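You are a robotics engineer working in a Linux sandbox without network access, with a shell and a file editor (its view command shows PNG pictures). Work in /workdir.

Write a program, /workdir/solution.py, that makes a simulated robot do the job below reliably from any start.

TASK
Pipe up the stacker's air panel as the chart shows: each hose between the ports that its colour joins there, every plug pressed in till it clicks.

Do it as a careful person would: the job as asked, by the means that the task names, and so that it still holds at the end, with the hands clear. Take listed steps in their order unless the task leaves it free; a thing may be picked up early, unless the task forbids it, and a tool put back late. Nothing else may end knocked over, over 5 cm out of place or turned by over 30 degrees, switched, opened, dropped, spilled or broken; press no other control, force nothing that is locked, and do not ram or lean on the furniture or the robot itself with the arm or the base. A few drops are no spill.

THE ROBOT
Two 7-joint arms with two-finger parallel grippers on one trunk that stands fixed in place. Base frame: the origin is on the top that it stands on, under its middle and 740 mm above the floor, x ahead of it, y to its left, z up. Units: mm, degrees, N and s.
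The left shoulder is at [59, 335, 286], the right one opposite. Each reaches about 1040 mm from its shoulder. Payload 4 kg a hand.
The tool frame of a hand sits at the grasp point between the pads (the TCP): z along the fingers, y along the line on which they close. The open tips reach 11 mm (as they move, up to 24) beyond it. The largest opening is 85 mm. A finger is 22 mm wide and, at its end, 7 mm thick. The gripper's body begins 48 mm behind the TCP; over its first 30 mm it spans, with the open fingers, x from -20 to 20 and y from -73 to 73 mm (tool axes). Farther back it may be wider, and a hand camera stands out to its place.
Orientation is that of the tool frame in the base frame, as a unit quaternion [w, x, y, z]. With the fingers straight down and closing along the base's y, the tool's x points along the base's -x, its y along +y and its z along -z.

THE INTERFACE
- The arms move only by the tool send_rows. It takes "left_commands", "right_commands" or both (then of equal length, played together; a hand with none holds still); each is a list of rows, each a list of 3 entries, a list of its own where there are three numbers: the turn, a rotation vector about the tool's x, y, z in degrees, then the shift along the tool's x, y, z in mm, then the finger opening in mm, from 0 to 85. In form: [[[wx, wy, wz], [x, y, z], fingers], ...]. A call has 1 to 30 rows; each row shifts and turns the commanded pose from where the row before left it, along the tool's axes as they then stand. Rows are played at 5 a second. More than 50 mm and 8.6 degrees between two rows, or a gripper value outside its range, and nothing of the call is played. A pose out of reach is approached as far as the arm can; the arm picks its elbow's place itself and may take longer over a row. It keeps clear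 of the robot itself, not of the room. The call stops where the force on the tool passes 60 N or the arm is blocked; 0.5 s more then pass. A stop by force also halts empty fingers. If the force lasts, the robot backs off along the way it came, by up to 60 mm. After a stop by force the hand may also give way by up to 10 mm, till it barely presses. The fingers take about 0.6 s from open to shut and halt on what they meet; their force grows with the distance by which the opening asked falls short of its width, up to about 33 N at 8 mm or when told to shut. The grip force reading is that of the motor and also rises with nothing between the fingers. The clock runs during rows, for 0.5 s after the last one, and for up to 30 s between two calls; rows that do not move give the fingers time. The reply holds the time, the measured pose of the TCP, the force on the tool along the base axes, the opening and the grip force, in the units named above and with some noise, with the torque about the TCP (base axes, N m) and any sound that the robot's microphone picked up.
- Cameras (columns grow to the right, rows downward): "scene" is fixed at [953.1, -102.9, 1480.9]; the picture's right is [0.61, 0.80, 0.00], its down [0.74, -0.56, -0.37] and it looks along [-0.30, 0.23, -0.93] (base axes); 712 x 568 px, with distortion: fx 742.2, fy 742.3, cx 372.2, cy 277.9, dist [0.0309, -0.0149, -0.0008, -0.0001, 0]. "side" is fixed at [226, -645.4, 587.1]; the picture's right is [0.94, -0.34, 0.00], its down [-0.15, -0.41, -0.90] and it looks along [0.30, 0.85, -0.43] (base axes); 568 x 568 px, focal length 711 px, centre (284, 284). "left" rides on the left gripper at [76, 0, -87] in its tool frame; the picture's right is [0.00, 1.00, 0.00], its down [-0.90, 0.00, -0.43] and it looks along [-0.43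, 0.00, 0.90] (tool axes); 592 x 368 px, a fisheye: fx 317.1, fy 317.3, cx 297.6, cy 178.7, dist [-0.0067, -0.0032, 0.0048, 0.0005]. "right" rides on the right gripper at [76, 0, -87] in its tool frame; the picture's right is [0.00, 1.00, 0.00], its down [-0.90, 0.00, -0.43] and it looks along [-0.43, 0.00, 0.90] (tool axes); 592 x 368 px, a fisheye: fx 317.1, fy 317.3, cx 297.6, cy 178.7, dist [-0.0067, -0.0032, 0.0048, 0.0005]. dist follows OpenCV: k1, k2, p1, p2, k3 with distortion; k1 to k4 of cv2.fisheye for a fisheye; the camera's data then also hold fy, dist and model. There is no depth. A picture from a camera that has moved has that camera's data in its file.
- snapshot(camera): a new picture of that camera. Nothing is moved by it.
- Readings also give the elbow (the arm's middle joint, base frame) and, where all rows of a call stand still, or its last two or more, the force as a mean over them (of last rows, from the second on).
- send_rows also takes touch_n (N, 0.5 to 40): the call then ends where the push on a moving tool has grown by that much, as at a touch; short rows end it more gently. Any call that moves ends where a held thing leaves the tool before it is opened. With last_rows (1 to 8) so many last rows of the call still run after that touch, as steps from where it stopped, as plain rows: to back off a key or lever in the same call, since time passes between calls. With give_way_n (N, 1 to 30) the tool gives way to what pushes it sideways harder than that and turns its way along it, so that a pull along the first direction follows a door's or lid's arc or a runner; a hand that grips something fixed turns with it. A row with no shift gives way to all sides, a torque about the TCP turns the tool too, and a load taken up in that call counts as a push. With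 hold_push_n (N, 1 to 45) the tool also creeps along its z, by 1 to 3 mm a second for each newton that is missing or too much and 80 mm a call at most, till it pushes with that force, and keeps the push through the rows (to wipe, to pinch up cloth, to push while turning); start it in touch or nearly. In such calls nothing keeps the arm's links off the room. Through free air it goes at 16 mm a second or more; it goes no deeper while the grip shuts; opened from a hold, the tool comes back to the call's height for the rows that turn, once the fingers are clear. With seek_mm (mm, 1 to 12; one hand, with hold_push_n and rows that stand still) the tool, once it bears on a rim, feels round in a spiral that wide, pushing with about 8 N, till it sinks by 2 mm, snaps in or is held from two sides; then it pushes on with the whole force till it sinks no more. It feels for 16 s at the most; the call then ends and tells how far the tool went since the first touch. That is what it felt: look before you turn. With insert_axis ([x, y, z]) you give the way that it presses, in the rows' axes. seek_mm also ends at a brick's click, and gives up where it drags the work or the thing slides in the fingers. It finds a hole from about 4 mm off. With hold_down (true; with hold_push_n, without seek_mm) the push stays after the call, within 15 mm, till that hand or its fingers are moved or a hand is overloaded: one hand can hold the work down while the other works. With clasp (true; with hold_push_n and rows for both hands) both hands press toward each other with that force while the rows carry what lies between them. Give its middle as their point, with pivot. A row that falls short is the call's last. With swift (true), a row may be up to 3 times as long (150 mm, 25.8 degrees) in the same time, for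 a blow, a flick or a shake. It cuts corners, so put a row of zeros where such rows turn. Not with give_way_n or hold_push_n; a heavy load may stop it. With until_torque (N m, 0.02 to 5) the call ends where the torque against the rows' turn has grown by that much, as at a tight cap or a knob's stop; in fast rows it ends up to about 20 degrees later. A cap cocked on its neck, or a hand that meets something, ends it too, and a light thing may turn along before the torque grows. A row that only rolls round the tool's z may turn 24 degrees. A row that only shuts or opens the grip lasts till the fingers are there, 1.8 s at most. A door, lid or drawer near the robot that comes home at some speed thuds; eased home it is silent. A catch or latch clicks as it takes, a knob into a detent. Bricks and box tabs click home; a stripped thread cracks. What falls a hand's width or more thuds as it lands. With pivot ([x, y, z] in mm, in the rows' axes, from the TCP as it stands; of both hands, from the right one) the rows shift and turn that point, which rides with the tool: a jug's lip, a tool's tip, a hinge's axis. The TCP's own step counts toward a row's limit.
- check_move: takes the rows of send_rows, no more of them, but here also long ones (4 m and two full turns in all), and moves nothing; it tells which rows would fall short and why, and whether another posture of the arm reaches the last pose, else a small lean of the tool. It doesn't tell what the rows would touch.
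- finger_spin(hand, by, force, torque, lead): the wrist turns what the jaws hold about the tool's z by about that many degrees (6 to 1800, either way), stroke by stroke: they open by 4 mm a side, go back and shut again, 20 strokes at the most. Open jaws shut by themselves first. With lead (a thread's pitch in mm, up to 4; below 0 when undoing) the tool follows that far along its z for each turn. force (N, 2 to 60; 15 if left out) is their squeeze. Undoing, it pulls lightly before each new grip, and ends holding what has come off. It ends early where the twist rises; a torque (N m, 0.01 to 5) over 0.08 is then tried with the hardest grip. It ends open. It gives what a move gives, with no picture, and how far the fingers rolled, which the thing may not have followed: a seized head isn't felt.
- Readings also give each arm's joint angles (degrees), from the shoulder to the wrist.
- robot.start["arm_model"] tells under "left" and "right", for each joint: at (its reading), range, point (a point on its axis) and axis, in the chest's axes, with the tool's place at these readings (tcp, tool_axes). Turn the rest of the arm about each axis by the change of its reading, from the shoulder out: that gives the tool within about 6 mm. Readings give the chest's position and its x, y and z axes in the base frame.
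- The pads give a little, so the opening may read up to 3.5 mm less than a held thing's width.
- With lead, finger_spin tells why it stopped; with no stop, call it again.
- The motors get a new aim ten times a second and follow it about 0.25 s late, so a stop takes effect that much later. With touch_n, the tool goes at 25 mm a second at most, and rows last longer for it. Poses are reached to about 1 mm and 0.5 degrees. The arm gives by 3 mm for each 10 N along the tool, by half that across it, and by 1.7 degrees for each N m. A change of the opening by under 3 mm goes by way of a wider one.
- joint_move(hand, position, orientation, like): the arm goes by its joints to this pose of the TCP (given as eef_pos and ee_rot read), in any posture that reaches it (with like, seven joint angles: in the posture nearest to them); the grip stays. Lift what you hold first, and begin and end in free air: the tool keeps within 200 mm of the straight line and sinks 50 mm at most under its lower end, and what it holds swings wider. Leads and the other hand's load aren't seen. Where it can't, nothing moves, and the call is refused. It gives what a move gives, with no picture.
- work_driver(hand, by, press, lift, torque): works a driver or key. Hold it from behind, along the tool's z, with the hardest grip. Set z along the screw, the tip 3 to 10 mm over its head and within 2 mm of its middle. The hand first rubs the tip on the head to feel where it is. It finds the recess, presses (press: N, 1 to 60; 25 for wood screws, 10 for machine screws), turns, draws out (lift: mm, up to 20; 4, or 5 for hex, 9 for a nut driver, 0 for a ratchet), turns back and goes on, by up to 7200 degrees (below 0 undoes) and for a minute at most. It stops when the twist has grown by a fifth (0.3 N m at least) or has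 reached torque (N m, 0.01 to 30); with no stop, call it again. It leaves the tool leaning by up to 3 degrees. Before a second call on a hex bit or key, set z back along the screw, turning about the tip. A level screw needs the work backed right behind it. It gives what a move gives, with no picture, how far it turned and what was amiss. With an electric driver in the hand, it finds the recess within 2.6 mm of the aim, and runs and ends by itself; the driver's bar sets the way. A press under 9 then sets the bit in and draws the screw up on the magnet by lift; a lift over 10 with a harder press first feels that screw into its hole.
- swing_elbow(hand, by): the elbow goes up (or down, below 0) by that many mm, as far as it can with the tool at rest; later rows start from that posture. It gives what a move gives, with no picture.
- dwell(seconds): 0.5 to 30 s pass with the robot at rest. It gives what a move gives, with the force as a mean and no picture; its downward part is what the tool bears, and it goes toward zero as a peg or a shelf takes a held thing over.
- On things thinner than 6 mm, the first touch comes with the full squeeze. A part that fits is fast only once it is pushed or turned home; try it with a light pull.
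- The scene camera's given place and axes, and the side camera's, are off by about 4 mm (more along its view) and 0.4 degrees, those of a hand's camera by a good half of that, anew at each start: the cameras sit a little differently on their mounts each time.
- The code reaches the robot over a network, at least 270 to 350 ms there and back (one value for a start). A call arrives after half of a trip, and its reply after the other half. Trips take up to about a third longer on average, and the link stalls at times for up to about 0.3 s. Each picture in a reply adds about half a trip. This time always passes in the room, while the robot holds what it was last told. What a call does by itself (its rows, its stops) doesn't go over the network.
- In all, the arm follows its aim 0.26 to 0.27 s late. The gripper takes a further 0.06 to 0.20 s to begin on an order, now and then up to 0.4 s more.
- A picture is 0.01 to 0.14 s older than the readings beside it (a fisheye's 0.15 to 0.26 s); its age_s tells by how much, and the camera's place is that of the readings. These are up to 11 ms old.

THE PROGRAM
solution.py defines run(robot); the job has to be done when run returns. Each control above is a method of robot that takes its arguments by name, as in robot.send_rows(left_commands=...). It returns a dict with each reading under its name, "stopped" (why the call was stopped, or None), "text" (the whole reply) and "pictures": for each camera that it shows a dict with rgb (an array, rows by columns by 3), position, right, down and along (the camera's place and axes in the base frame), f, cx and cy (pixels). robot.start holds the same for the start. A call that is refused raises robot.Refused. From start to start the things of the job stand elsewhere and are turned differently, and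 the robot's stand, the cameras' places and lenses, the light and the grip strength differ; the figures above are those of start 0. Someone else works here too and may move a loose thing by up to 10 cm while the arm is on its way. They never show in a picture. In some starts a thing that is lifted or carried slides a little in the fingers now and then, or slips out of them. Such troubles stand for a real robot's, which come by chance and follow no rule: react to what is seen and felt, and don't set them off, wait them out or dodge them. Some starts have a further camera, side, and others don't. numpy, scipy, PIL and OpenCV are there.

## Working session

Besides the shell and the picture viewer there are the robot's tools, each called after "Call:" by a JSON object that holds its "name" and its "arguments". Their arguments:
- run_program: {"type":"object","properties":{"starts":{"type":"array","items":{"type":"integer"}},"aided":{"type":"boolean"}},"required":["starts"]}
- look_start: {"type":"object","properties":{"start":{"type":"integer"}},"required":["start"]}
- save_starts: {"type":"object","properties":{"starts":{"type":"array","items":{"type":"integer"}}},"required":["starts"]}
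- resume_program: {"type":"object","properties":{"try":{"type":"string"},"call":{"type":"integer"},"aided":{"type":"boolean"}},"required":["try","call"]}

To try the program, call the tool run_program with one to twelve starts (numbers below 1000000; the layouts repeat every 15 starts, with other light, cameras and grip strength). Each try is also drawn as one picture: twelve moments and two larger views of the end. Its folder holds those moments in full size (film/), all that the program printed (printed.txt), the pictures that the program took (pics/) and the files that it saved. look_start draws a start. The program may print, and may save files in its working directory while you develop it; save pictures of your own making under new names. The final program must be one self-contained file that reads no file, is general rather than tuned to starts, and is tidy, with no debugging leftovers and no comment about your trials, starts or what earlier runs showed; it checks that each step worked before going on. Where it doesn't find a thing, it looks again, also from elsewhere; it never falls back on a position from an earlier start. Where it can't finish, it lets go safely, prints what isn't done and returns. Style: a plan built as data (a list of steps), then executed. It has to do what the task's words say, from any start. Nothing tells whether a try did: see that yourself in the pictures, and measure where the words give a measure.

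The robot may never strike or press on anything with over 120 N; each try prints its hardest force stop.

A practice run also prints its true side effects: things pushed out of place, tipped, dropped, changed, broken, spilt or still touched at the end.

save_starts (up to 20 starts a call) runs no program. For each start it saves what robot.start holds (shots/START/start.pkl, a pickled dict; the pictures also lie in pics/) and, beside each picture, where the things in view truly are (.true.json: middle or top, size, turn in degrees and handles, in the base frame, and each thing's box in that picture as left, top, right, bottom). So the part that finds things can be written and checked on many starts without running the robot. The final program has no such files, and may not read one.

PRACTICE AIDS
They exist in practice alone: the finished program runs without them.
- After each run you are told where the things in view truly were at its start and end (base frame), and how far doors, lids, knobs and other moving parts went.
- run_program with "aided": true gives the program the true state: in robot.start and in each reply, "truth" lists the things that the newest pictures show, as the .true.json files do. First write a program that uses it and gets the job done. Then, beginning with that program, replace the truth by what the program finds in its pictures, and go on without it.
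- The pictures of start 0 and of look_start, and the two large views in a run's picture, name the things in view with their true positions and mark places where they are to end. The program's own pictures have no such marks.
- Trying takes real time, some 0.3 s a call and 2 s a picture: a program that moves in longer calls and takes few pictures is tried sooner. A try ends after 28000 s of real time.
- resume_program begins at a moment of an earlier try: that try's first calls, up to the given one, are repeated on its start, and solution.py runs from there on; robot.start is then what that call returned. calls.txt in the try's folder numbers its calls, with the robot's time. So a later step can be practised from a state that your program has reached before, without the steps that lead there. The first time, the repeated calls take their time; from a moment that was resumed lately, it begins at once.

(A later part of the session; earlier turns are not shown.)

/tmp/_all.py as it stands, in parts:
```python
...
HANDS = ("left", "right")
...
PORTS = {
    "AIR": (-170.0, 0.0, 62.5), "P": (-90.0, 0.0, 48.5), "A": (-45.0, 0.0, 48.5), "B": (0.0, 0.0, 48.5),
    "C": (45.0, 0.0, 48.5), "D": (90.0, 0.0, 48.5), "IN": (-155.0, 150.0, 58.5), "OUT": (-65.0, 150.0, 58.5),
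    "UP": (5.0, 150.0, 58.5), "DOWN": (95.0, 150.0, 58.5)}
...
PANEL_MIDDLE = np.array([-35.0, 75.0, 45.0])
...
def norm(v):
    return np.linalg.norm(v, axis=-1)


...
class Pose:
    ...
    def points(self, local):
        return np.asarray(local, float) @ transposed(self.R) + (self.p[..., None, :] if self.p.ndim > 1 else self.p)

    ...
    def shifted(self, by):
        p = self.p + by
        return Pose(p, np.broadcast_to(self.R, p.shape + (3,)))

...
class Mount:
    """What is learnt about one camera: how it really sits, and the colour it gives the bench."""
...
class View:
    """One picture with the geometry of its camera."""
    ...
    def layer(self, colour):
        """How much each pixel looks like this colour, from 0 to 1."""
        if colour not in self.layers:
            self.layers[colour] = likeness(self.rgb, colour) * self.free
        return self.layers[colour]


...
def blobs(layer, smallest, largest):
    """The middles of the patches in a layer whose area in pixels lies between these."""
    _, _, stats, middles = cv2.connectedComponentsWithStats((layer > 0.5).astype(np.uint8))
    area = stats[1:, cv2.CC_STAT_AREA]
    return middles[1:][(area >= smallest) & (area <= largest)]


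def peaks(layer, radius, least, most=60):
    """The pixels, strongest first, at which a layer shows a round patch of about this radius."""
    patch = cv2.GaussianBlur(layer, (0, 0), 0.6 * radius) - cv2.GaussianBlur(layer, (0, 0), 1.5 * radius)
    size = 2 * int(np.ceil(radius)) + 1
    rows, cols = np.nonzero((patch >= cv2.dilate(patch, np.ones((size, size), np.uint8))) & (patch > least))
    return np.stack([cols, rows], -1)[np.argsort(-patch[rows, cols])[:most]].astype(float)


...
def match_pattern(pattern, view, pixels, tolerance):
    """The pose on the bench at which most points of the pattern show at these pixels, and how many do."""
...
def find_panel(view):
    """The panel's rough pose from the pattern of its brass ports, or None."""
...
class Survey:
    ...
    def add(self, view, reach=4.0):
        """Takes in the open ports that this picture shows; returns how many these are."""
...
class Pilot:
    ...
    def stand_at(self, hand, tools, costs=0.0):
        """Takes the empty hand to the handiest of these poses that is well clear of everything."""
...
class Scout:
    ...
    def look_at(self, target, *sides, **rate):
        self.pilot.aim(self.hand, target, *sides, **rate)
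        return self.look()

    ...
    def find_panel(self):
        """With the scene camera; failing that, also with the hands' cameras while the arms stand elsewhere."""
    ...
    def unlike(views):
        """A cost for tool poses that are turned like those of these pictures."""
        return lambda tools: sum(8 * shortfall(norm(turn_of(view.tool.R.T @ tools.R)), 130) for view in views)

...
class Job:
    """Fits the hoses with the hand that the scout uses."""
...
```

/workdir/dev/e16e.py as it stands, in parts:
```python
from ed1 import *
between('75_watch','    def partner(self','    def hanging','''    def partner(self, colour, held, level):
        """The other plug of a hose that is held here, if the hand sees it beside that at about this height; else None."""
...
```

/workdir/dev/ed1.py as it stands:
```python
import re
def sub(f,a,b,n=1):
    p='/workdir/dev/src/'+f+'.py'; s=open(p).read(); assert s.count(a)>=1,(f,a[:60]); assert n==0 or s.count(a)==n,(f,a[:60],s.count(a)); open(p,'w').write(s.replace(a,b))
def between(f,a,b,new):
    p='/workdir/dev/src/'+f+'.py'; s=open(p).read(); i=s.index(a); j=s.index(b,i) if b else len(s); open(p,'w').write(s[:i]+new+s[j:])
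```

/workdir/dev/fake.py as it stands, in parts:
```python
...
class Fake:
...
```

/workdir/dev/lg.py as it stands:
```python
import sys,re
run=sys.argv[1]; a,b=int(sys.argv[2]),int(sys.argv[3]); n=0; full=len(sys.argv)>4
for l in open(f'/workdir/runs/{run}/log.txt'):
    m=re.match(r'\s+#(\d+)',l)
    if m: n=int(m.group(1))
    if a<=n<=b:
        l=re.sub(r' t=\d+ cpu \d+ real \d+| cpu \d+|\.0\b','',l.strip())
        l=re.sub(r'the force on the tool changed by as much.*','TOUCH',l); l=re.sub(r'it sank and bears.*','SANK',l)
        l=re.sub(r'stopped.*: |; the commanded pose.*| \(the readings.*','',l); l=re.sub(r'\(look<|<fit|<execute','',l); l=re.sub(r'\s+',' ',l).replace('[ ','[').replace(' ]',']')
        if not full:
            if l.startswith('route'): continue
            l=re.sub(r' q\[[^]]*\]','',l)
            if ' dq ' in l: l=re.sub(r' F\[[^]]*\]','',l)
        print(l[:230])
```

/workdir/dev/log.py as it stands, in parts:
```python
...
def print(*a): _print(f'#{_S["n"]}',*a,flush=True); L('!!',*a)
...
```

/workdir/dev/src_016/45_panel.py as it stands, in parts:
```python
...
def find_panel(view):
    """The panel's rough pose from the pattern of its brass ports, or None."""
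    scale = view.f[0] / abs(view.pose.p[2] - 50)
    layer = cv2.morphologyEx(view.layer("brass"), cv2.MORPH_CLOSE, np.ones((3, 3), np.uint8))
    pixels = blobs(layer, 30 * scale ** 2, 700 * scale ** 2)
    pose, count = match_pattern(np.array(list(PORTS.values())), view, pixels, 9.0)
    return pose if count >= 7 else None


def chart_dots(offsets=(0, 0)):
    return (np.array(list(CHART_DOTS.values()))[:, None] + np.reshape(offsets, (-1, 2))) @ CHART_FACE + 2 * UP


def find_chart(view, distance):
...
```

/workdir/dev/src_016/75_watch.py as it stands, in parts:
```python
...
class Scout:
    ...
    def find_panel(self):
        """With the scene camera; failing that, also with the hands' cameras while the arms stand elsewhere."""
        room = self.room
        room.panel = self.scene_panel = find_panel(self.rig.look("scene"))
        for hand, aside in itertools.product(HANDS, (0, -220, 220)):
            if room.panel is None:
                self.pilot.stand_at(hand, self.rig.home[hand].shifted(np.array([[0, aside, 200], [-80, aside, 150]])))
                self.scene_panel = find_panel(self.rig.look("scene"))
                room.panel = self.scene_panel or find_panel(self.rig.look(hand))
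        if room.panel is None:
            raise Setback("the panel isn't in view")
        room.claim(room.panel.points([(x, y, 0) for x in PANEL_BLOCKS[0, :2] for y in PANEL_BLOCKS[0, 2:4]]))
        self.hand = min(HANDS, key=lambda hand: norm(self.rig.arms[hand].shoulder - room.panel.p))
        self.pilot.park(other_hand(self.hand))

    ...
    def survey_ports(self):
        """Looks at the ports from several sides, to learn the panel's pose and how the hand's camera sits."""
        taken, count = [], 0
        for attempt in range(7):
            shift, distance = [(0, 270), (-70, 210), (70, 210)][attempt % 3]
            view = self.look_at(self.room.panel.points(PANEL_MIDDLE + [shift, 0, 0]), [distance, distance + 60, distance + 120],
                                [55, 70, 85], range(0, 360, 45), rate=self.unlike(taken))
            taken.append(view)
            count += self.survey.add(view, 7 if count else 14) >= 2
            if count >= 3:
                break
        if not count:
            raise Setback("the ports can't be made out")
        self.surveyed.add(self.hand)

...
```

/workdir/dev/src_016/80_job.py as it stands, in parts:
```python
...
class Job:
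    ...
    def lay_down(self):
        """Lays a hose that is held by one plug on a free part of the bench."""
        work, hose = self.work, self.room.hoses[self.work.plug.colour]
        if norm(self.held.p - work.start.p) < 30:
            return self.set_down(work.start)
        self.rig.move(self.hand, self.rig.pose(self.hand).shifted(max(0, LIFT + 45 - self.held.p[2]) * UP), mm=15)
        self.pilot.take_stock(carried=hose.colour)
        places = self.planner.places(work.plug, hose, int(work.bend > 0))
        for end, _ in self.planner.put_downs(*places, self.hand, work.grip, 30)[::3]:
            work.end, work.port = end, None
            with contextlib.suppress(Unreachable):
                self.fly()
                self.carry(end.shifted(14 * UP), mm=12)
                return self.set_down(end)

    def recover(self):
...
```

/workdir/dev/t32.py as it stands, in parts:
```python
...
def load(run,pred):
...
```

```bash
cd /workdir/dev; export OMP_NUM_THREADS=1 OPENBLAS_NUM_THREADS=1; cat > e17a.py <<'EOF'
from ed1 import *
between('45_panel','''    layer = cv2.morphologyEx(view.layer("brass")''','def chart_dots','''    layer = cv2.morphologyEx(view.layer("brass"), cv2.MORPH_CLOSE, np.ones((3, 3), np.uint8))
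    golden = (view.rgb[..., :2].min(-1) - view.rgb[..., 2]) * view.free  # also where glare makes the brass pale
    for pixels, tolerance, least in ((blobs(layer, 30 * scale ** 2, 700 * scale ** 2), 9.0, 7), (peaks(golden, 9 * scale, 0.02), 6.0, 8)):
        pose, count = match_pattern(np.array(list(PORTS.values())), view, pixels, tolerance)
        if count >= least:
            return pose
    return None


''')
sub('75_watch','''                self.pilot.stand_at(hand, self.rig.home[hand].shifted(np.array([[0, aside, 200], [-80, aside, 150]])))
''','''                with contextlib.suppress(Unreachable):
                    self.pilot.stand_at(hand, self.rig.home[hand].shifted(np.array([[-40, aside, 60], [-120, aside, 90], [0, aside, 0]])))
''')
between('75_watch','''            view = self.look_at(self.room.panel.points(PANEL_MIDDLE + [shift''','''            if count >= 3''','''            with contextlib.suppress(Unreachable):
                taken.append(self.look_at(self.room.panel.points(PANEL_MIDDLE + [shift, 0, 0]), distance + np.array([0, 60, 120]),
                                          [55, 70, 85], range(0, 360, 45), rate=self.unlike(taken)))
                count += self.survey.add(taken[-1], 7 if count else 14) >= 2
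''')
EOF
python e17a.py; cat > p2.py <<'EOF'
from t32 import *
from fake import Fake
out=[]
for run in sorted(glob.glob('/workdir/runs/01[356]_*')):
    with open(run+'/log.pkl','rb') as f: d=pickle.load(f)
    d['pic']['rgb']=cv2.imdecode(d['pic']['rgb'],-1); v=View(d['pic'],Mount([6]*6)); scale=v.f[0]/abs(v.pose.p[2]-50)
    g=(v.rgb[..., :2].min(-1) - v.rgb[..., 2]); px=peaks(g,9*scale,0.02); p,c=match_pattern(np.array(list(PORTS.values())), v, px, 6.0); a=find_panel(v)
    out.append(f"{run[-2:]}:{len(px)},{c},{norm(p.p-a.p):.0f}" if a else run[-2:]+' none')
print(*out)
for s in (0,2,3,7):
  f=Fake(s); j=Job(f); P=j.pilot
  for h in HANDS:
    for aside in (0,-220,220):
        try: P.stand_at(h,j.rig.home[h].shifted(np.array([[-40, aside, 60], [-120, aside, 90], [0, aside, 0]]))); print('ok',end=' ')
        except Unreachable as e: print(e,end=' ')
EOF
python p2.py; echo; python lg.py 016_start89 10 66 | grep -v "^#[0-9]* l dq" | cut -c1-210
```

```text
30:60,10,1 31:60,10,2 32 none 33:60,10,2 34:60,10,2 35:60,10,1 36:60,10,1 39:60,7,0 40:60,10,1 41:60,10,2 42:60,10,1 43:60,10,1 60:60,10,1 61:60,10,1 62:60,10,1 63:60,7,1 64:60,10,1 65:60,10,1 67:60,10,1 68:60,10,1 70:60,10,0 71:60,10,2 72:60,10,2 74:60,10,1 75:60,10,2 76:60,10,1 77:60,10,0 78:60,10,1 79:60,10,2 80:60,10,2 82:60,10,0 83:60,10,0 85:60,10,1 86:60,10,1 87:60,10,1 89:60,10,1
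ok ok ok ok ok ok ok ok ok ok ok the right arm can't get there ok ok ok ok ok ok ok ok ok ok ok ok 
#10 look left look_at<survey_ports) true []
#12 look left look_at<survey_ports) true []
survey [289.4 541. 0.] 90.03691786676613 [0.3 1.3 2.7 0. 0.1 -0.1] [7, 9, 7]
#13 look scene (scene<find_hoses<g) true []
hoses
blue ['[341.9 184. 8.] ax[43 90 0] m0.52 v1f', '[312.8 197. 7.9] ax[-8 100 1] m0.43 v1f']
green ['[234.5 260. 8.] ax[-3 100 0] m0.94 v0', '[284.3 267.4 8.] ax[-8 100 0] m0.94 v0']
yellow ['[182.1 262.3 8.] ax[-37 93 0] m0.77 v1f', '[149.6 254.3 8.] ax[-28 96 0] m0.65 v1f']
red ['[326.1 735. 7.9] ax[6 -100 0] m0.68 v1f', '[369.1 739.2 8.] ax[9 -100 0] m0.92 v0']
black ['[226.9 774.6 8.] ax[-3 -100 0] m0.95 v1f', '[274.7 772.7 7.9] ax[-8 -100 1] m0.89 v1f']
order [('green', 2), ('yellow', 2), ('blue', 2), ('black', 2), ('red', 2)] {}
== fit green 2
refresh
#15 look left look_at<look_anew) true [([287, 268, 8], -178, 90), ([236, 261, 8], -177, 90)]
refresh [285.6 265.9 8.1] ax[-5 100 0] m0.91 v1f err[-1.5 -0.6 0.1] tilt 90/90 | [235.1 258.9 8.2] ax[-4 100 2] m0.81 v1f err[-1. -0.6 0.2] tilt 89/90
#16 look scene (scene<follow<locate) true [([287, 268, 8], -178, 90), ([236, 261, 8], -177, 90)]
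first_plug green left cost 14.7 tilt 55 plug [-282.1 54.6 8.2] x-from -178 -> OUT from -15 bend -102 top 329 59deg
#17 l rows 1 p[284.7 240.1 79.8] F[0.2 0.1 -0.1] w32.1
#19 look left refresh<g) true [([287, 268, 8], -178, 90), ([236, 261, 8], -177, 90)]
refresh [235.5 258.9 8.2] ax[-5 100 1] m1.07 v2f err[-0.6 -0.6 0.2] tilt 90/90
#20 l rows 6 touch=12 p[238.8 232.2 43.2] F[-0.3 0. -0.8] w32.1
miss [2.2 -0.8 -0.3] 0.1deg
#21 l rows 6 touch=6 p[233.8 242.6 23.5] F[-0.5 0.9 -0.5] w32.1
miss [-2.5 0.3 -0.1] 0.2deg
#22 l rows 1 p[233.7 242.7 23.4] F[0.1 -0.1 -0.2] w16.3
#23 l rows 23 p[237.5 254.2 351.] F[0.6 1.3 -0.6] w16.3
miss [2.2 1.3 0.9] 0.2deg
#25 r rows 0 p[449.5 -511.4 400.1] F[-0. -0.2 -0.1] w85
#26 look left partner<g) true [([199, 387, 45], 60, 11), ([139, 476, 289], 159, 0)]
in-hand err (n,y,a) [0.1 -0.3 1.] tilt believed 0 true 0
partner None true rel [59.8 -88.9 -246.6] az -56
#27 r rows 0 p[449.5 -511.4 400.1] F[0.1 0.1 -0.1] w85
#28 look left partner<g) true [([199, 388, 45], 60, 11), ([139, 476, 289], 159, 0)]
in-hand err (n,y,a) [0.1 -0.3 1.] tilt believed 0 true 0
partner None true rel [59.8 -87.9 -246.6] az -56
turn False OUT from -15 bend -102 finish 0.9
#29 l rows 17 p[143.9 491.1 112.1] F[-0.6 0. -0.4] w16.3
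#30 look left partner<g) true [([192, 399, 30], 121, 27), ([140, 475, 94], 159, 1)]
in-hand err (n,y,a) [-1.3 0.4 0.6] tilt believed 0 true 1
partner [191.4 396.7 31.6] ax[27 34 -90] m0.82 v1 az -57 true rel [52.1 -77.4 -66.1] az -56
turn False OUT from -15 bend -132 finish 6.7
seat tool z [143.4 490.6 87.5]
#31 l rows 3 touch=8 p[143.1 490. 103.5] F[1.1 0.1 0.5] w16.3
#32 l rows 7 touch=5 p[143.9 490. 97.7] F[2.9 -0.4 -0.4] w16.3 TOUCH
miss [0.5 -0.6 7.2] 0.1deg
#33 l rows 4 hold_=16 seek_=5 p[144.9 490.6 86.1] F[2.1 0.6 7.2] w16.3 snap [[0.9, 0.8, -9.4]] SANK
#34 l rows 4 hold_=2 p[145. 490.6 86.] F[-2.3 0.5 3.2] w16.3
#35 l rows 1 p[145.1 490.6 86.] F[-0.1 0.1 0.] w32.2
#36 l rows 7 touch=7 p[157.6 531. 141.8] F[0.2 -0.7 -0.3] w32.2
#37 look left press_in<seat_first) true [([193, 399, 30], 121, 27), ([140, 475, 69], 159, 1)]
refresh [191.5 394.8 30.] ax[25 36 -90] m0.73 v1 err[-1.1 -3.7 -1.3] tilt 26/27
#39 look left look_at<look_anew) true [([193, 399, 30], 121, 27), ([140, 475, 69], 159, 1)]
refresh [191.2 398.8 32.5] ax[26 36 -90] m1.12 v2 err[-1.4 0.3 1.2] tilt 26/27
#40 look scene (scene<follow<locate) true [([193, 399, 30], 121, 27), ([140, 475, 69], 159, 1)]
#42 look left look_at<look_anew) true [([193, 399, 30], 121, 27), ([140, 475, 69], 159, 1)]
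#44 look left look_at<look_anew) true [([193, 399, 30], 121, 27), ([140, 475, 69], 159, 1)]
second_plug green left cost 11.5 tilt 45 plug [-142.1 98.3 32.5] x-from -123 -> A from -75 bend None top 115 0deg
#46 look left refresh<g) true [([193, 399, 30], 122, 27), ([140, 475, 69], 159, 1)]
refresh [191.3 399.1 32.9] ax[26 37 -89] m1.11 v3 err[-1.3 0.7 1.5] tilt 27/27
#47 l rows 6 touch=12 p[209. 371. 62.2] F[-0.1 0.1 0.4] w32.2
#48 l rows 6 touch=6 p[201.5 384.8 45.9] F[0. 0.6 0.2] w32.2
miss [1.8 -0.5 -1.] 0.1deg
#49 l rows 1 p[201.4 384.9 45.8] F[0.1 0.3 0.1] w15.6
#50 l rows 2 p[201.3 385.2 60.] F[1.4 0.1 -0.8] w15.6
#51 l rows 27 touch=9 p[303.5 501.7 99.2] F[-0.1 0. -0.1] w15.6
miss [-1.9 1.5 -0.4] 0.5deg
#52 look left <lambda><g) true [([288, 497, 82], 168, 1), ([140, 475, 69], 159, 1)]
in-hand err (n,y,a) [0.4 0.4 1.7] tilt believed 0 true 1
seat tool z [305.4 500.2 75.6]
#53 l rows 2 touch=8 p[304.8 499.3 92.2] F[-1.1 0.2 -0.6] w15.6
#54 l rows 7 touch=5 p[305.1 499.1 83.5] F[0.1 0. -2.5] w15.6 TOUCH
miss [-0.3 -1.1 4.9] 0.4deg
#55 l rows 4 hold_=16 p[305.6 499.3 78.1] F[-1.8 -1.7 8.2] w15.6
#56 l rows 4 hold_=22 p[305.6 499.1 75.8] F[-0.8 -2.1 19.1] w15.6 snap
#57 l rows 4 hold_=2 p[305.3 499. 76.1] F[0.1 -0.6 3.7] w15.6
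#58 l rows 1 p[305. 499.1 74.8] F[-0. -0.3 0.6] w32.5
#59 l rows 7 touch=7 p[352. 512.2 124.9] F[-0.4 0. 0.2] w32.5
#60 look left press_in<seat_second) true [([290, 495, 59], 168, 0), ([140, 475, 69], 159, 1)]
#61 look scene (scene<seat_second) true [([290, 495, 59], 168, 0), ([140, 475, 69], 159, 1)]
== fit yellow 2
refresh
#63 look left look_at<look_anew) true [([161, 315, 20], 68, 37), ([174, 307, 16], 77, 54)]
refresh
#65 look left look_at<look_anew) true [([161, 315, 20], 68, 37), ([174, 307, 16], 77, 54)]
refresh
#66 look scene (scene<leads<locate) true [([161, 315, 20], 68, 37), ([174, 307, 16], 77, 54)]
```

```bash
cd /workdir/dev; ls; wc -l src/*; cat build.sh; ls /workdir/runs | tail -30
```

```text
a.txt
b.txt
black_eps.pkl
build.sh
cam.py
e1.py
e16a.py
e16b.py
e16c.py
e16d.py
e16e.py
e16f.py
e16g.py
e17a.py
e2.py
e3.py
e4.py
e5.py
e6.py
ed1.py
ep.py
ev.pkl
fake.py
g1.py
g2.py
g3.py
g4.py
h1.pkl
h1.py
h2.py
h3.pkl
h3.py
h4.py
h5.py
ins.py
lg.py
lib.py
log.py
m1.png
m2.png
m3.png
mont.py
names.py
o1.txt
o2.txt
ops.py
p.prof
p1.py
p2.py
pu.py
r2.py
rod.py
sh.py
src
src_007
src_009
src_012
src_013
src_014
src_015
src_016
src_pre13
t1.py
t10.py
t11.py
t12.py
t13.py
t14.py
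t15.py
t16.py
t17.py
t18.py
t19.py
t2.py
t20.py
t21.py
t22.py
t23.py
t24.py
t3.py
t30.py
t31.py
t32.py
t33.py
t34.py
t35.py
t36.py
t37.py
t38.py
t39.py
t4.py
t40.py
t41.py
t42.py
t5.py
t50.py
t51.py
t52.py
t53.py
t54.py
t55.py
t56.py
t57.py
t6.py
t60.py
t61.py
t62.py
t63.py
t64.py
t65.py
t66.py
t67.py
t7.py
t70.py
t71.py
t8.py
t9.py
tab.py
tr.py
tr1.py
tr2.pkl
tr2.py
tr3.py
tr4.py
v1.py
v2.py
v3.py
v4.py
v5.py
x0.py
x1.py
x2.py
    45 src/00_head.py
    41 src/05_things.py
   145 src/10_geom.py
   137 src/20_arm.py
   285 src/30_room.py
   152 src/40_view.py
   126 src/45_panel.py
    86 src/48_outline.py
   151 src/50_plugs.py
    86 src/55_seek.py
    50 src/57_trace.py
    86 src/60_rig.py
   216 src/65_route.py
   600 src/70_plan.py
   251 src/75_watch.py
   360 src/80_job.py
  2817 total
#!/bin/bash
cd /workdir/dev
if [ "$1" = final ]; then cat src/*.py > ../solution.py; else cat src/*.py log.py $1 > ../solution.py; fi
python3 -m py_compile ../solution.py && wc -l ../solution.py; date
013_start36
013_start39
013_start40
013_start41
013_start42
013_start43
015_start60
015_start61
015_start62
015_start63
015_start64
015_start65
015_start67
015_start68
015_start70
015_start71
015_start72
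015_start74
016_start75
016_start76
016_start77
016_start78
016_start79
016_start80
016_start82
016_start83
016_start85
016_start86
016_start87
016_start89
```

```bash
cd /workdir/dev; cat src/80_job.py; cat log.py
```

```text
# ---------------------------------------------------------------- the job

class Job:
    """Fits the hoses with the hand that the scout uses."""

    def __init__(self, robot):
        self.rig, self.room = Rig(robot), Room()
        self.pilot = Pilot(self.rig, self.room)
        self.planner = Planner(self.rig, self.room, self.pilot)
        self.scout = Scout(self.rig, self.room, self.pilot)
        self.tried = None  # the handling under way, as it was planned
        self.work = None   # the same while the fingers are at the plug, with the grip as it was found to be
        self.misses = dict.fromkeys(COLOURS, 0)   # how often in a row the fingers didn't get a plug
        self.tangles = dict.fromkeys(COLOURS, 0)  # how often a hose was laid down again as it didn't hang free

    @property
    def hand(self):
        return self.scout.hand

    @property
    def holding(self):
        if self.work is None or self.rig.opening[self.hand] > 0:
            return False
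        return (13.5 if self.work.port else 1.5) < self.rig.width(self.hand) < 17.5

    @property
    def held(self):
        """The frame of the plug in the fingers."""
        return self.rig.pose(self.hand) * self.work.grip.inverse()

    def take(self, option):
        """Closes the fingers on a plug, after a last look at it from close by."""
        rig, hand, hose = self.rig, option.hand, self.room.hoses[option.plug.colour]
        self.tried = option
        self.misses[hose.colour] += 1
        self.scout.use(hand)
        if abs(rig.width(hand) - OPENING) > 3:
            rig.stay(hand, opening=OPENING)
        self.pilot.take_stock(hand)
        self.pilot.travel(hand, *option.stands)
        tool = option.start * option.grip
        away = rig.pose(hand).p - tool.p
        if norm(away) > 100 and rig.move(hand, tool.shifted(75 * unit(away)), mm=10, touch_n=8):
            raise Setback(f"the hand met something on its way to the {hose.colour} plug")
        plug = option.plug if option.plug.port else self.last_look(hose, option.plug)
        if option.back > ROOT_LENGTH:
            trace_hose(self.scout.views[-6:], hose)
        straight = hose.straightened(plug, option.back)
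        if norm(straight.at(-option.back) - option.start.points([0, 0, -option.back])) > 25:
            raise Setback(f"the {hose.colour} hose isn't where it was")
        place = Pose(straight.middle, frame(straight.axis, option.start.R[:, 0]))
        if option.back and option.start.points([0, 0, -option.back])[2] < 20:
            place = place.shifted(((option.start * option.grip).p - (place * option.grip).p) * UP)
        self.work = replace(option, plug=plug, start=place)
        self.reach_in(place * option.grip, self.planner.openings(self.work))
        rig.stay(hand, opening=0)
        if not self.holding:
            raise Setback(f"the fingers closed to {rig.width(hand):.0f} mm, not on the {hose.colour} plug")
        self.misses[hose.colour] = 0
        inside, flat = rig.pose(hand).inverse() * place, np.array([1, 0, 1])
        self.work.grip = Pose(inside.p * flat, frame(inside.R[:, 2] * flat, inside.R[:, 0] * flat)).inverse()

    def last_look(self, hose, expected):
        """The plug as it is seen now; one that hangs from an arch may be hidden, as long as it isn't seen elsewhere."""
        seen = self.scout.refresh(hose)
        plug = min(seen, key=lambda plug: norm(plug.middle - expected.middle), default=None)
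        if (plug and norm(plug.middle - expected.middle) < 14 and angle_between(plug.axis, expected.axis) < 16
                and (len(plug.views) > 1 or plug.flat)):
            return plug
        if hose.seated and not any(plug.match > CLEAR_MATCH for plug in seen):
            hose.plugs = hose.seated + [expected]
            return expected
        raise Setback(f"the {hose.colour} plug isn't where it was")

    def reach_in(self, tool, openings):
        """Brings the open fingers round a plug, with one opening after the other till they get there."""
        rig, hand = self.rig, self.hand
        near = tool.shifted(22 * unit(rig.pose(hand).p - tool.p))
        for opening in openings:
            if not rig.move(hand, near, mm=8, opening=opening, touch_n=12):
                rig.move(hand, tool, mm=4, touch_n=6 if opening == OPENING else 10)
            if norm(rig.pose(hand).p - tool.p) < 4.3:
                return
        raise Setback(f"the fingers met something on their way to the {self.work.plug.colour} plug")

    def carry(self, *frames, **options):
        """Takes the held plug straight through these frames."""
        stopped = self.rig.move(self.hand, *(pose * self.work.grip for pose in frames), **options)
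        if stopped or not self.holding:
            raise Setback(f"carrying the {self.work.plug.colour} plug failed: {stopped or 'it left the fingers'}")

    def fly(self):
        """Takes the held plug, with the whole hose hanging from it, to high over where it is to end."""
        self.pilot.take_stock(self.hand, self.work.plug.colour)
        self.pilot.travel(self.hand, *self.planner.over(self.work), functools.partial(self.planner.load_cost, self.work))
        if not self.holding:
            raise Setback(f"the {self.work.plug.colour} plug left the fingers")

    def turn_for(self, other, above, reluctance, unease=0):
        """Flies a held first plug from this frame to a better way of seating it, if its partner's place calls for one; tells so."""
        work = self.work
        if other is not None:
            work.bend = wrap(bearing(other.middle - self.held.p) - bearing(self.held.R[:, 0]))
        port, end = work.port, work.end
        if not self.planner.turn_to_land(work, reluctance, unease):
            return False
        self.carry(above, mm=12)
        try:
            self.fly()
        except Unreachable:
            work.port, work.end = port, end
            self.fly()
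        return True

    def line_up(self):
        """Brings a first plug to just over its port, turned so that the other plug comes down on free ground."""
        work, colour = self.work, self.work.plug.colour
        self.fly()
        for _ in range(3):
            hanging = self.scout.hanging(colour, self.held.p)
            if not self.turn_for(hanging, self.held, 0.4):
                break
        for attempt in range(3):
            above = self.held
            self.carry(work.end.shifted(HOVER * UP), mm=12)
            landed = self.scout.partner(colour, self.held.p, 45)
            if not hanging and not landed and self.tangles[colour] < 2:
                self.tangles[colour] += 1
                self.carry(above, mm=12)
                raise Setback(f"the other end of the {colour} hose doesn't hang free")
            perched = landed and (landed.middle[2] > 39 or angle_between(landed.axis, -UP) > 28)
            if not landed or not self.turn_for(landed, above, 6 if attempt < 2 else BLOCKED, 14 * perched):
                break

    def push_home(self, aim, seek):
        """From just over its port, presses the held plug in at this frame, harder and harder; tells whether it clicked."""
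        rig, hand, work, snaps = self.rig, self.hand, self.work, self.rig.snaps

        def height():
            return self.held.p[2] - aim.p[2]

        def hopeful():
            return rig.snaps == snaps and self.holding and norm((self.held.p - aim.p)[:2]) < 10.5

        def press():
            for push in (16, 22, 28):
                if hopeful() and height() > -5:
                    on_rim = height() > (NIPPLE_LENGTH - 3.5 if push == 16 else 5)
                    rig.press(hand, push, seek if on_rim else None)
            rig.press(hand, 2)

        rig.move(hand, aim.shifted((NIPPLE_LENGTH + 4) * UP) * work.grip, mm=4, touch_n=8)
        rig.move(hand, aim.shifted(3 * UP) * work.grip, mm=2, touch_n=5)
        press()
        if hopeful() and -5 < height() < 5 and norm((self.held.p - aim.p)[:2]) < 5:
            self.grip_higher()
            press()
        return rig.snaps > snaps

    def grip_higher(self):
        """Takes a new hold farther up a plug that is nearly home, as the pads may be resting on the port."""
        rig, hand, work = self.rig, self.hand, self.work
        rig.stay(hand, opening=NARROW_OPENING)
        rig.move(hand, work.end.shifted(7 * UP) * work.grip, mm=3, touch_n=8)
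        rig.stay(hand, opening=0)
        work.grip = work.end.shifted(2 * UP).inverse() * rig.pose(hand)

    def press_in(self):
        """Seats the plug that is held just over its port, and lets go of it."""
        work, hose = self.work, self.room.hoses[self.work.plug.colour]
        for seek, nearer in ((5, 0), (6, 5), (9, 0)):
            clicked = self.push_home(work.end.shifted(nearer * work.end.R[:, 0]), seek)
            if clicked or not self.holding:
                break
            self.carry(self.held.shifted(NIPPLE_LENGTH * UP), work.end.shifted(HOVER * UP), mm=3)
        else:
            raise Setback(f"the {hose.colour} plug didn't click into {work.port}")
        plug = self.room.seated(hose.colour, work.port)
        hose.plugs = [plug] + hose.seated if hose.seated else self.planner.hanging(plug, bearing(work.end.R[:, 0]) + work.bend).plugs
        hose.path = None
        self.let_go(OPENING)
        if not clicked or self.scout.gaping(self.scout.look(), plug):
            plug.port, plug.match = None, GUESSED
            raise Setback(f"the {hose.colour} plug isn't in {work.port}")

    def set_down(self, end):
        """Lowers the held plug to this frame, or till it rests on something, and lets go of it."""
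        self.rig.move(self.hand, end * self.work.grip, mm=4, touch_n=5)
        hose, plug = self.room.hoses[self.work.plug.colour], self.work.plug
        if hose.seated:
            hose.plugs, hose.path = hose.seated + [Plug(hose.colour, end.p, end.R[:, 2], GUESSED)], None
        elif end is not self.work.start:
            lying = Pose(end.p * [1, 1, 0] + SLEEVE_RADIUS * UP, frame(end.R[:, 2] * [1, 1, 0], UP))
            hose.plugs, hose.path = Hose.laid(hose.colour, lying, int(self.work.bend > 0)).plugs, None
            self.planner.staged[hose.colour].append(end.p)
        self.let_go(WIDE_OPENING if plug.lying and not hose.seated else OPENING)

    def let_go(self, opening):
        self.work = self.tried = None
        self.scout.views = []
        self.rig.stay(self.hand, opening=opening)
        self.pilot.back_off(self.hand)

    def shift(self, move):
        self.take(move)
        self.carry(*move.way, mm=12)
        if move.bend is not None:
            self.fly()
            self.carry(move.end.shifted(14 * UP), mm=12)
        self.set_down(move.end)

    def prepare(self, hose, plan, remedy):
        """Finds a hose's loose plugs and a good way to seat one, first moving it as the remedy says if there is none."""
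        for attempt in range(4):
            self.scout.locate(hose)
            option = plan(hose, fussy=attempt < 2)
            if attempt == 3 or option is not None and self.misses[hose.colour] % 4 < 2:
                break
            move = remedy(hose)
            if move is None:
                option = option or plan(hose, fussy=False)
                break
            self.shift(move)
        if option is None:
            raise Stuck(f"no {hose.colour} plug can be taken as it lies")
        return option

    def seat_first(self, hose):
        self.take(self.prepare(hose, self.planner.first_plug, self.planner.staging))
        self.carry(*self.work.way, mm=15)
        self.line_up()
        self.press_in()

    def seat_second(self, hose):
        self.take(self.prepare(hose, self.planner.second_plug, self.planner.shifting))
        self.carry(self.work.start.shifted(15 * UP), mm=8)
        self.carry(*self.work.way, mm=10, touch_n=9)
        self.press_in()
        trace_hose([self.scout.look(), self.scout.scene()], hose)

    def press_again(self, hose, plug):
        option = self.planner.pressing(hose, plug)
        if option is None:
            raise Stuck(f"the plug in {plug.port} may be unlatched, and can't be reached")
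        self.take(option)
        for push in (16, 22, 2):
            self.rig.press(self.hand, push)
        plug.tugged = False
        self.let_go(OPENING)

    def stand_aside(self, hose):
        """Sees to it that the loose plug of a hose that is to wait stands out of the way."""
        self.scout.locate(hose)
        move = self.planner.shifting(hose) if self.planner.badly_placed(hose) else None
        if move is not None:
            self.shift(move)
            self.scout.locate(hose)

    def fit(self, colour, plugs=2):
        """Goes on with a hose till so many of its plugs are seated."""
        hose = self.room.hoses[colour]
        if self.rig.pops:
            self.scout.check_ports()
        if plugs == 2:
            self.planner.pauses.pop(colour, None)
        if not hose.seated:
            self.seat_first(hose)
        if len(hose.seated) < 2:
            self.seat_second(hose) if plugs == 2 else self.stand_aside(hose)
        for plug in hose.seated:
            if plug.tugged and plugs == 2:
                self.press_again(hose, plug)

    def put_back(self):
        """Takes a held second plug back the way it came."""
        work = self.work
        passed = work.way[:np.argmin([norm(pose.p - self.held.p) for pose in [work.start, *work.way]])]
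        if passed:
            self.carry(*passed[::-1], work.start.shifted(HOVER * UP), mm=12)
        self.set_down(work.start)

    def lay_down(self):
        """Lays a hose that is held by one plug on a free part of the bench."""
        work, hose = self.work, self.room.hoses[self.work.plug.colour]
        if norm(self.held.p - work.start.p) < 30:
            return self.set_down(work.start)
        self.rig.move(self.hand, self.rig.pose(self.hand).shifted(max(0, LIFT + 45 - self.held.p[2]) * UP), mm=15)
        self.pilot.take_stock(carried=hose.colour)
        places = self.planner.places(work.plug, hose, int(work.bend > 0))
        for end, _ in self.planner.put_downs(*places, self.hand, work.grip, 30)[::3]:
            work.end, work.port = end, None
            with contextlib.suppress(Unreachable):
                self.fly()
                self.carry(end.shifted(14 * UP), mm=12)
                return self.set_down(end)

    def recover(self):
        """Frees the hand after a setback, and no longer trusts what was known of the hose's loose plugs."""
        if self.tried is None:
            return
        hose, grip = self.room.hoses[self.tried.plug.colour], self.tried.grip
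        self.planner.shunned += [self.tried.start * grip] + ([self.work.end * grip] if self.holding else [])
        self.tried = None
        if self.holding and not self.work.plug.port:
            with contextlib.suppress(Setback):
                self.put_back() if hose.seated else self.lay_down()
        if self.holding and not hose.seated:
            tool = self.rig.pose(self.hand)
            self.rig.move(self.hand, tool.shifted(-tool.p[2] * UP), mm=5, touch_n=4)
        hose.plugs = hose.seated + [Plug(hose.colour, plug.middle, plug.axis, GUESSED) for plug in hose.loose]
        if self.work is not None:
            self.let_go(OPENING)

    def clear_hands(self):
        self.pilot.park(self.hand)


@dataclass
class Step:
    what: str
    action: object
    arguments: tuple = ()
    tries: int = 3


def execute(job, plan):
    """Does the steps in turn, each again after a setback; returns those that stay undone."""
    undone = []
    for step in plan:
        for attempt in itertools.count(1):
            try:
                step.action(*step.arguments)
                break
            except Setback as setback:
                print(f"{step.what}: {setback}")
                with contextlib.suppress(Setback):
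                    job.recover()
                if attempt == step.tries or isinstance(setback, Stuck):
                    undone.append(step.what)
                    break
    return undone


def run(robot):
    job = Job(robot)
    scout, hoses = job.scout, job.room.hoses
    for step in [Step("find the panel", scout.find_panel), Step("read the chart", scout.read_chart),
                 Step("survey the ports", scout.survey_ports), Step("find the hoses", scout.find_hoses)]:
        if execute(job, [step]):
            print(f"Not done: no hose is fitted, as the robot couldn't {step.what}.")
            return
    turns = job.planner.order()
    for _ in range(4):
        execute(job, [Step(f"fit the {colour} hose", job.fit, (colour, plugs), tries=6) for colour, plugs in turns]
                + [Step("check the ports", scout.check_ports)])
        turns = [(colour, 2) for colour, hose in hoses.items() if not hose.fitted]
        if not turns:
            break
    undone = [f"fit the {colour} hose" for colour, _ in turns] + execute(job, [Step("clear the hands", job.clear_hands)])
    print("Not done: " + "; ".join(undone) if undone else "All hoses are in.")


# ---- dev logging
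import pickle, time, sys, traceback
np.set_printoptions(precision=1, suppress=True, linewidth=250)
_F=open('log.txt','w'); _print=print; _T0=time.time()
def L(*a): _print(*a,file=_F,flush=True)
def print(*a): _print(f'#{_S["n"]}',*a,flush=True); L('!!',*a)
_S={'n':0,'cpu':0,'col':None,'job':None}
_call=Rig.call; _move=Rig.move
def _c(self,control,**k):
    t=time.time(); cpu=time.process_time()-_S['cpu']
    try:
        r=_call(self,control,**k)
    except Refusal as e:
        h=k.get('hand','left'); L(f"   refused {str(e)[:20]} from {self.joints(h).round().astype(int)} to {np.round(k.get('like',[0])).astype(int)} w{self.width(h)} p{self.pose(h).p} -> {np.array(k.get('position',0))}"); raise
    finally:
        _S['n']+=1; _S['cpu']=time.process_time()
    h=k.get('hand') or ('left' if 'left_commands' in k else 'right')
    n=self.now; ex=' '.join(f'{a[:5]}={b}' for a,b in k.items() if a in('touch_n','hold_push_n','seek_mm'))
    like=' dq %.0f'%np.abs(np.array(k['like'])-self.joints(h)).max() if 'like' in k else ' rows %d'%len(k.get(h+'_commands',[]))
    L(f"   #{_S['n']} t={n['time']:.0f} cpu {cpu:.0f} real {time.time()-t:.0f} {h[0]}{like} {ex} p{self.pose(h).p} q{self.joints(h).round().astype(int)} F{self.force(h)} w{self.width(h)} {n.get('heard','')} {[v for a,v in n.items() if 'first touch' in a] or ''} {(r or '').split(': ',1)[-1][:70]}")
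    for l in n['text'].split('\n'):
        if not l.startswith(('left_','right_','chest','time','heard','stopped')) and 'joints allow' not in l and 'first touch' not in l: L('      txt',l[:150])
    return r
def _m(self,hand,*goals,**k):
    r=_move(self,hand,*goals,**k); T=self.pose(hand)
    if norm(T.p-goals[-1].p)>1.5: L(f"      miss {T.p-goals[-1].p} {norm(turn_of(T.R.T@goals[-1].R)):.1f}deg")
    return r
def _true(T,col): return [t for t in T or [] if t['name']==f'{col} hose plug']
def _l(self,camera):
    cpu=time.process_time()-_S['cpu']
    r=self.robot.snapshot(camera=camera); _S['n']+=1; _S['cpu']=time.process_time()
    picture=r['pictures'][camera]
    hand = (self.pose(camera), self.width(camera)) if camera in HANDS else ()
    v=View(picture, self.mounts[camera], *hand); v.n=_S['n']; v.truth=r.get('truth')
    who='<'.join(sys._getframe(i).f_code.co_name for i in (2,3,4) )
    P=dict(picture); P['rgb']=cv2.imencode('.png',picture['rgb'])[1]
    j=_S['job']; hold=j and j.holding and j.work or None
    state=j and dict(panel=j.room.panel and (j.room.panel.p,j.room.panel.R),chart=j.room.chart and (j.room.chart.p,j.room.chart.R),
        hoses={c:[(p.middle,p.axis,p.match,p.port) for p in h.plugs] for c,h in j.room.hoses.items()},grip=hold and (hold.grip.p,hold.grip.R),col=_S['col'])
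    with open('log.pkl','ab') as f: pickle.dump(dict(n=_S['n'],cam=camera,who=who,pic=P,now={k:x for k,x in self.now.items() if k not in('pictures','arm_model','text','truth')},truth=r.get('truth'),err=self.mounts[camera].error.copy(),state=state),f)
    tp=_true(v.truth,_S['col'])
    L(f"   #{_S['n']} look {camera} ({who}) cpu {cpu:.0f} true",[(t['centre'],t['yaw'],t['tilt']) for t in tp])
    if hold and tp:
        f=self.pose(hold.hand)*hold.grip.inverse(); t=min(tp,key=lambda t:norm(t['centre']-f.p))
        L(f"      in-hand err (n,y,a) {f.local(t['centre'])-[0,0,1.5]} tilt believed {angle_between(f.R[:,2],-UP):.0f} true {t['tilt']}")
    return v
Rig.call=_c; Rig.look=_l; Rig.move=_m
def _P(p): return f"{p.middle} ax{(p.axis*100).round().astype(int)} m{p.match:.2f} v{len(p.views)}{'f' if p.flat else ''}"
def _wrap(cls,name,before=None,after=None):
    f=getattr(cls,name)
    def g(self,*a,**k):
        if before: before(self,*a)
        r=f(self,*a,**k)
        if after: after(self,r,*a)
        return r
    setattr(cls,name,g)
def _opt(tag):
    def g(self,o,*a):
        if o is None: L(tag,None); return
        yaw=bearing(self.room.panel.R[:,0]); tilt=90-angle_between(o.grip.R[:,2],UP)
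        L(f"{tag} {o.plug.colour} {o.hand} cost {o.cost:.1f} tilt {tilt:.0f} plug {self.room.panel.local(o.plug.middle)} x-from {wrap(bearing(o.start.R[:,0])-yaw):.0f}",
          f"-> {o.port} from {wrap(bearing(o.end.R[:,0])-yaw):.0f} bend {o.bend} top {max(w.p[2] for w in o.way):.0f} {angle_between(o.way[-1].R[:,2],-UP):.0f}deg" if o.port else f"grip {o.grip.p} back {o.back} top {o.way[-1].p-o.start.p} -> {self.room.panel.local(o.end.p)} dir {wrap(bearing(o.end.R[:,2])-yaw):.0f}")
    return g
def _ref(self,r,hose,*a):
    tp=_true(self.views[-1].truth,hose.colour); out=[]
    for p in r:
        t=min(tp,key=lambda t:norm(t['centre']-p.middle),default=None)
        out.append(_P(p)+('' if t is None else f" err{p.at(1.5)-t['centre']} tilt {min(angle_between(p.axis,UP),angle_between(p.axis,-UP)):.0f}/{t['tilt']}"))
    L('   refresh',' | '.join(out))
_wrap(Job,'__init__',after=lambda s,r,*a:_S.update(job=s))
_wrap(Job,'fit',before=lambda s,c,n:(_S.update(col=c),L('== fit',c,n)))
_wrap(Scout,'refresh',after=_ref)
_wrap(Scout,'survey_ports',after=lambda s,r:L('survey',s.room.panel.p,bearing(s.room.panel.R[:,0]),s.rig.mounts[s.hand].error,[len(x[1]) for x in s.survey.sightings]))
_wrap(Scout,'find_hoses',after=lambda s,r:L('hoses',*[f"\n  {c} {[_P(p) for p in h.plugs]}" for c,h in s.room.hoses.items()]))
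_wrap(Planner,'order',after=lambda s,r,*a:L('order',r,s.pauses))
for _n in('first_plug','second_plug','staging','shifting','pressing'): _wrap(Planner,_n,after=_opt(_n))
_wrap(Pilot,'route',after=lambda s,r,h,a,b,*x:L(f'      route cost {r[0]:.1f} direct time {np.abs(a-b).max()/19:.1f} stops {len(r[1])-2}') if r[0]>np.abs(a-b).max()/19+8 else 0)
def _hang(self,p,col,held,*a):
    t=[t for t in _true(self.views[-1].truth,col) if norm(t['centre']-held)>20]
    L('   partner',p and f"{_P(p)} az {bearing(p.middle-held):.0f}",t and f"true rel {t[0]['centre']-held} az {bearing(t[0]['centre']-held):.0f}")
_wrap(Scout,'partner',after=_hang)
_wrap(Planner,'turn_to_land',after=lambda s,r,w,*a:L(f"   turn {r} {w.port} from {wrap(bearing(w.end.R[:,0])-bearing(s.room.panel.R[:,0])):.0f} bend {w.bend:.0f} finish {at_angles(w.prospects[w.port][1],bearing(w.end.R[:,0])+w.bend):.1f}"))
_wrap(Job,'push_home',before=lambda s,a,k:(s.rig.robot.start.get('truth') and s.scout.look(),L(f"   seat tool z {(a*s.work.grip).p}")))
_wrap(Job,'grip_higher',before=lambda s:L('   grip higher'))
_wrap(Scout,'check_ports',before=lambda s:L('== check'),after=lambda s,r:L('   checked',{c:len(h.seated) for c,h in s.room.hoses.items()}))
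_run=run
def run(robot):
    try: _run(robot)
    finally:
        j=_S['job']
        pickle.dump(dict(ports={p:j.room.port(p) for p in PORTS},sway={c:h.path for c,h in j.room.hoses.items()}),open('end.pkl','wb'))
        _print(f"real {time.time()-_T0:.0f} s, cpu {time.process_time():.0f} s")
```

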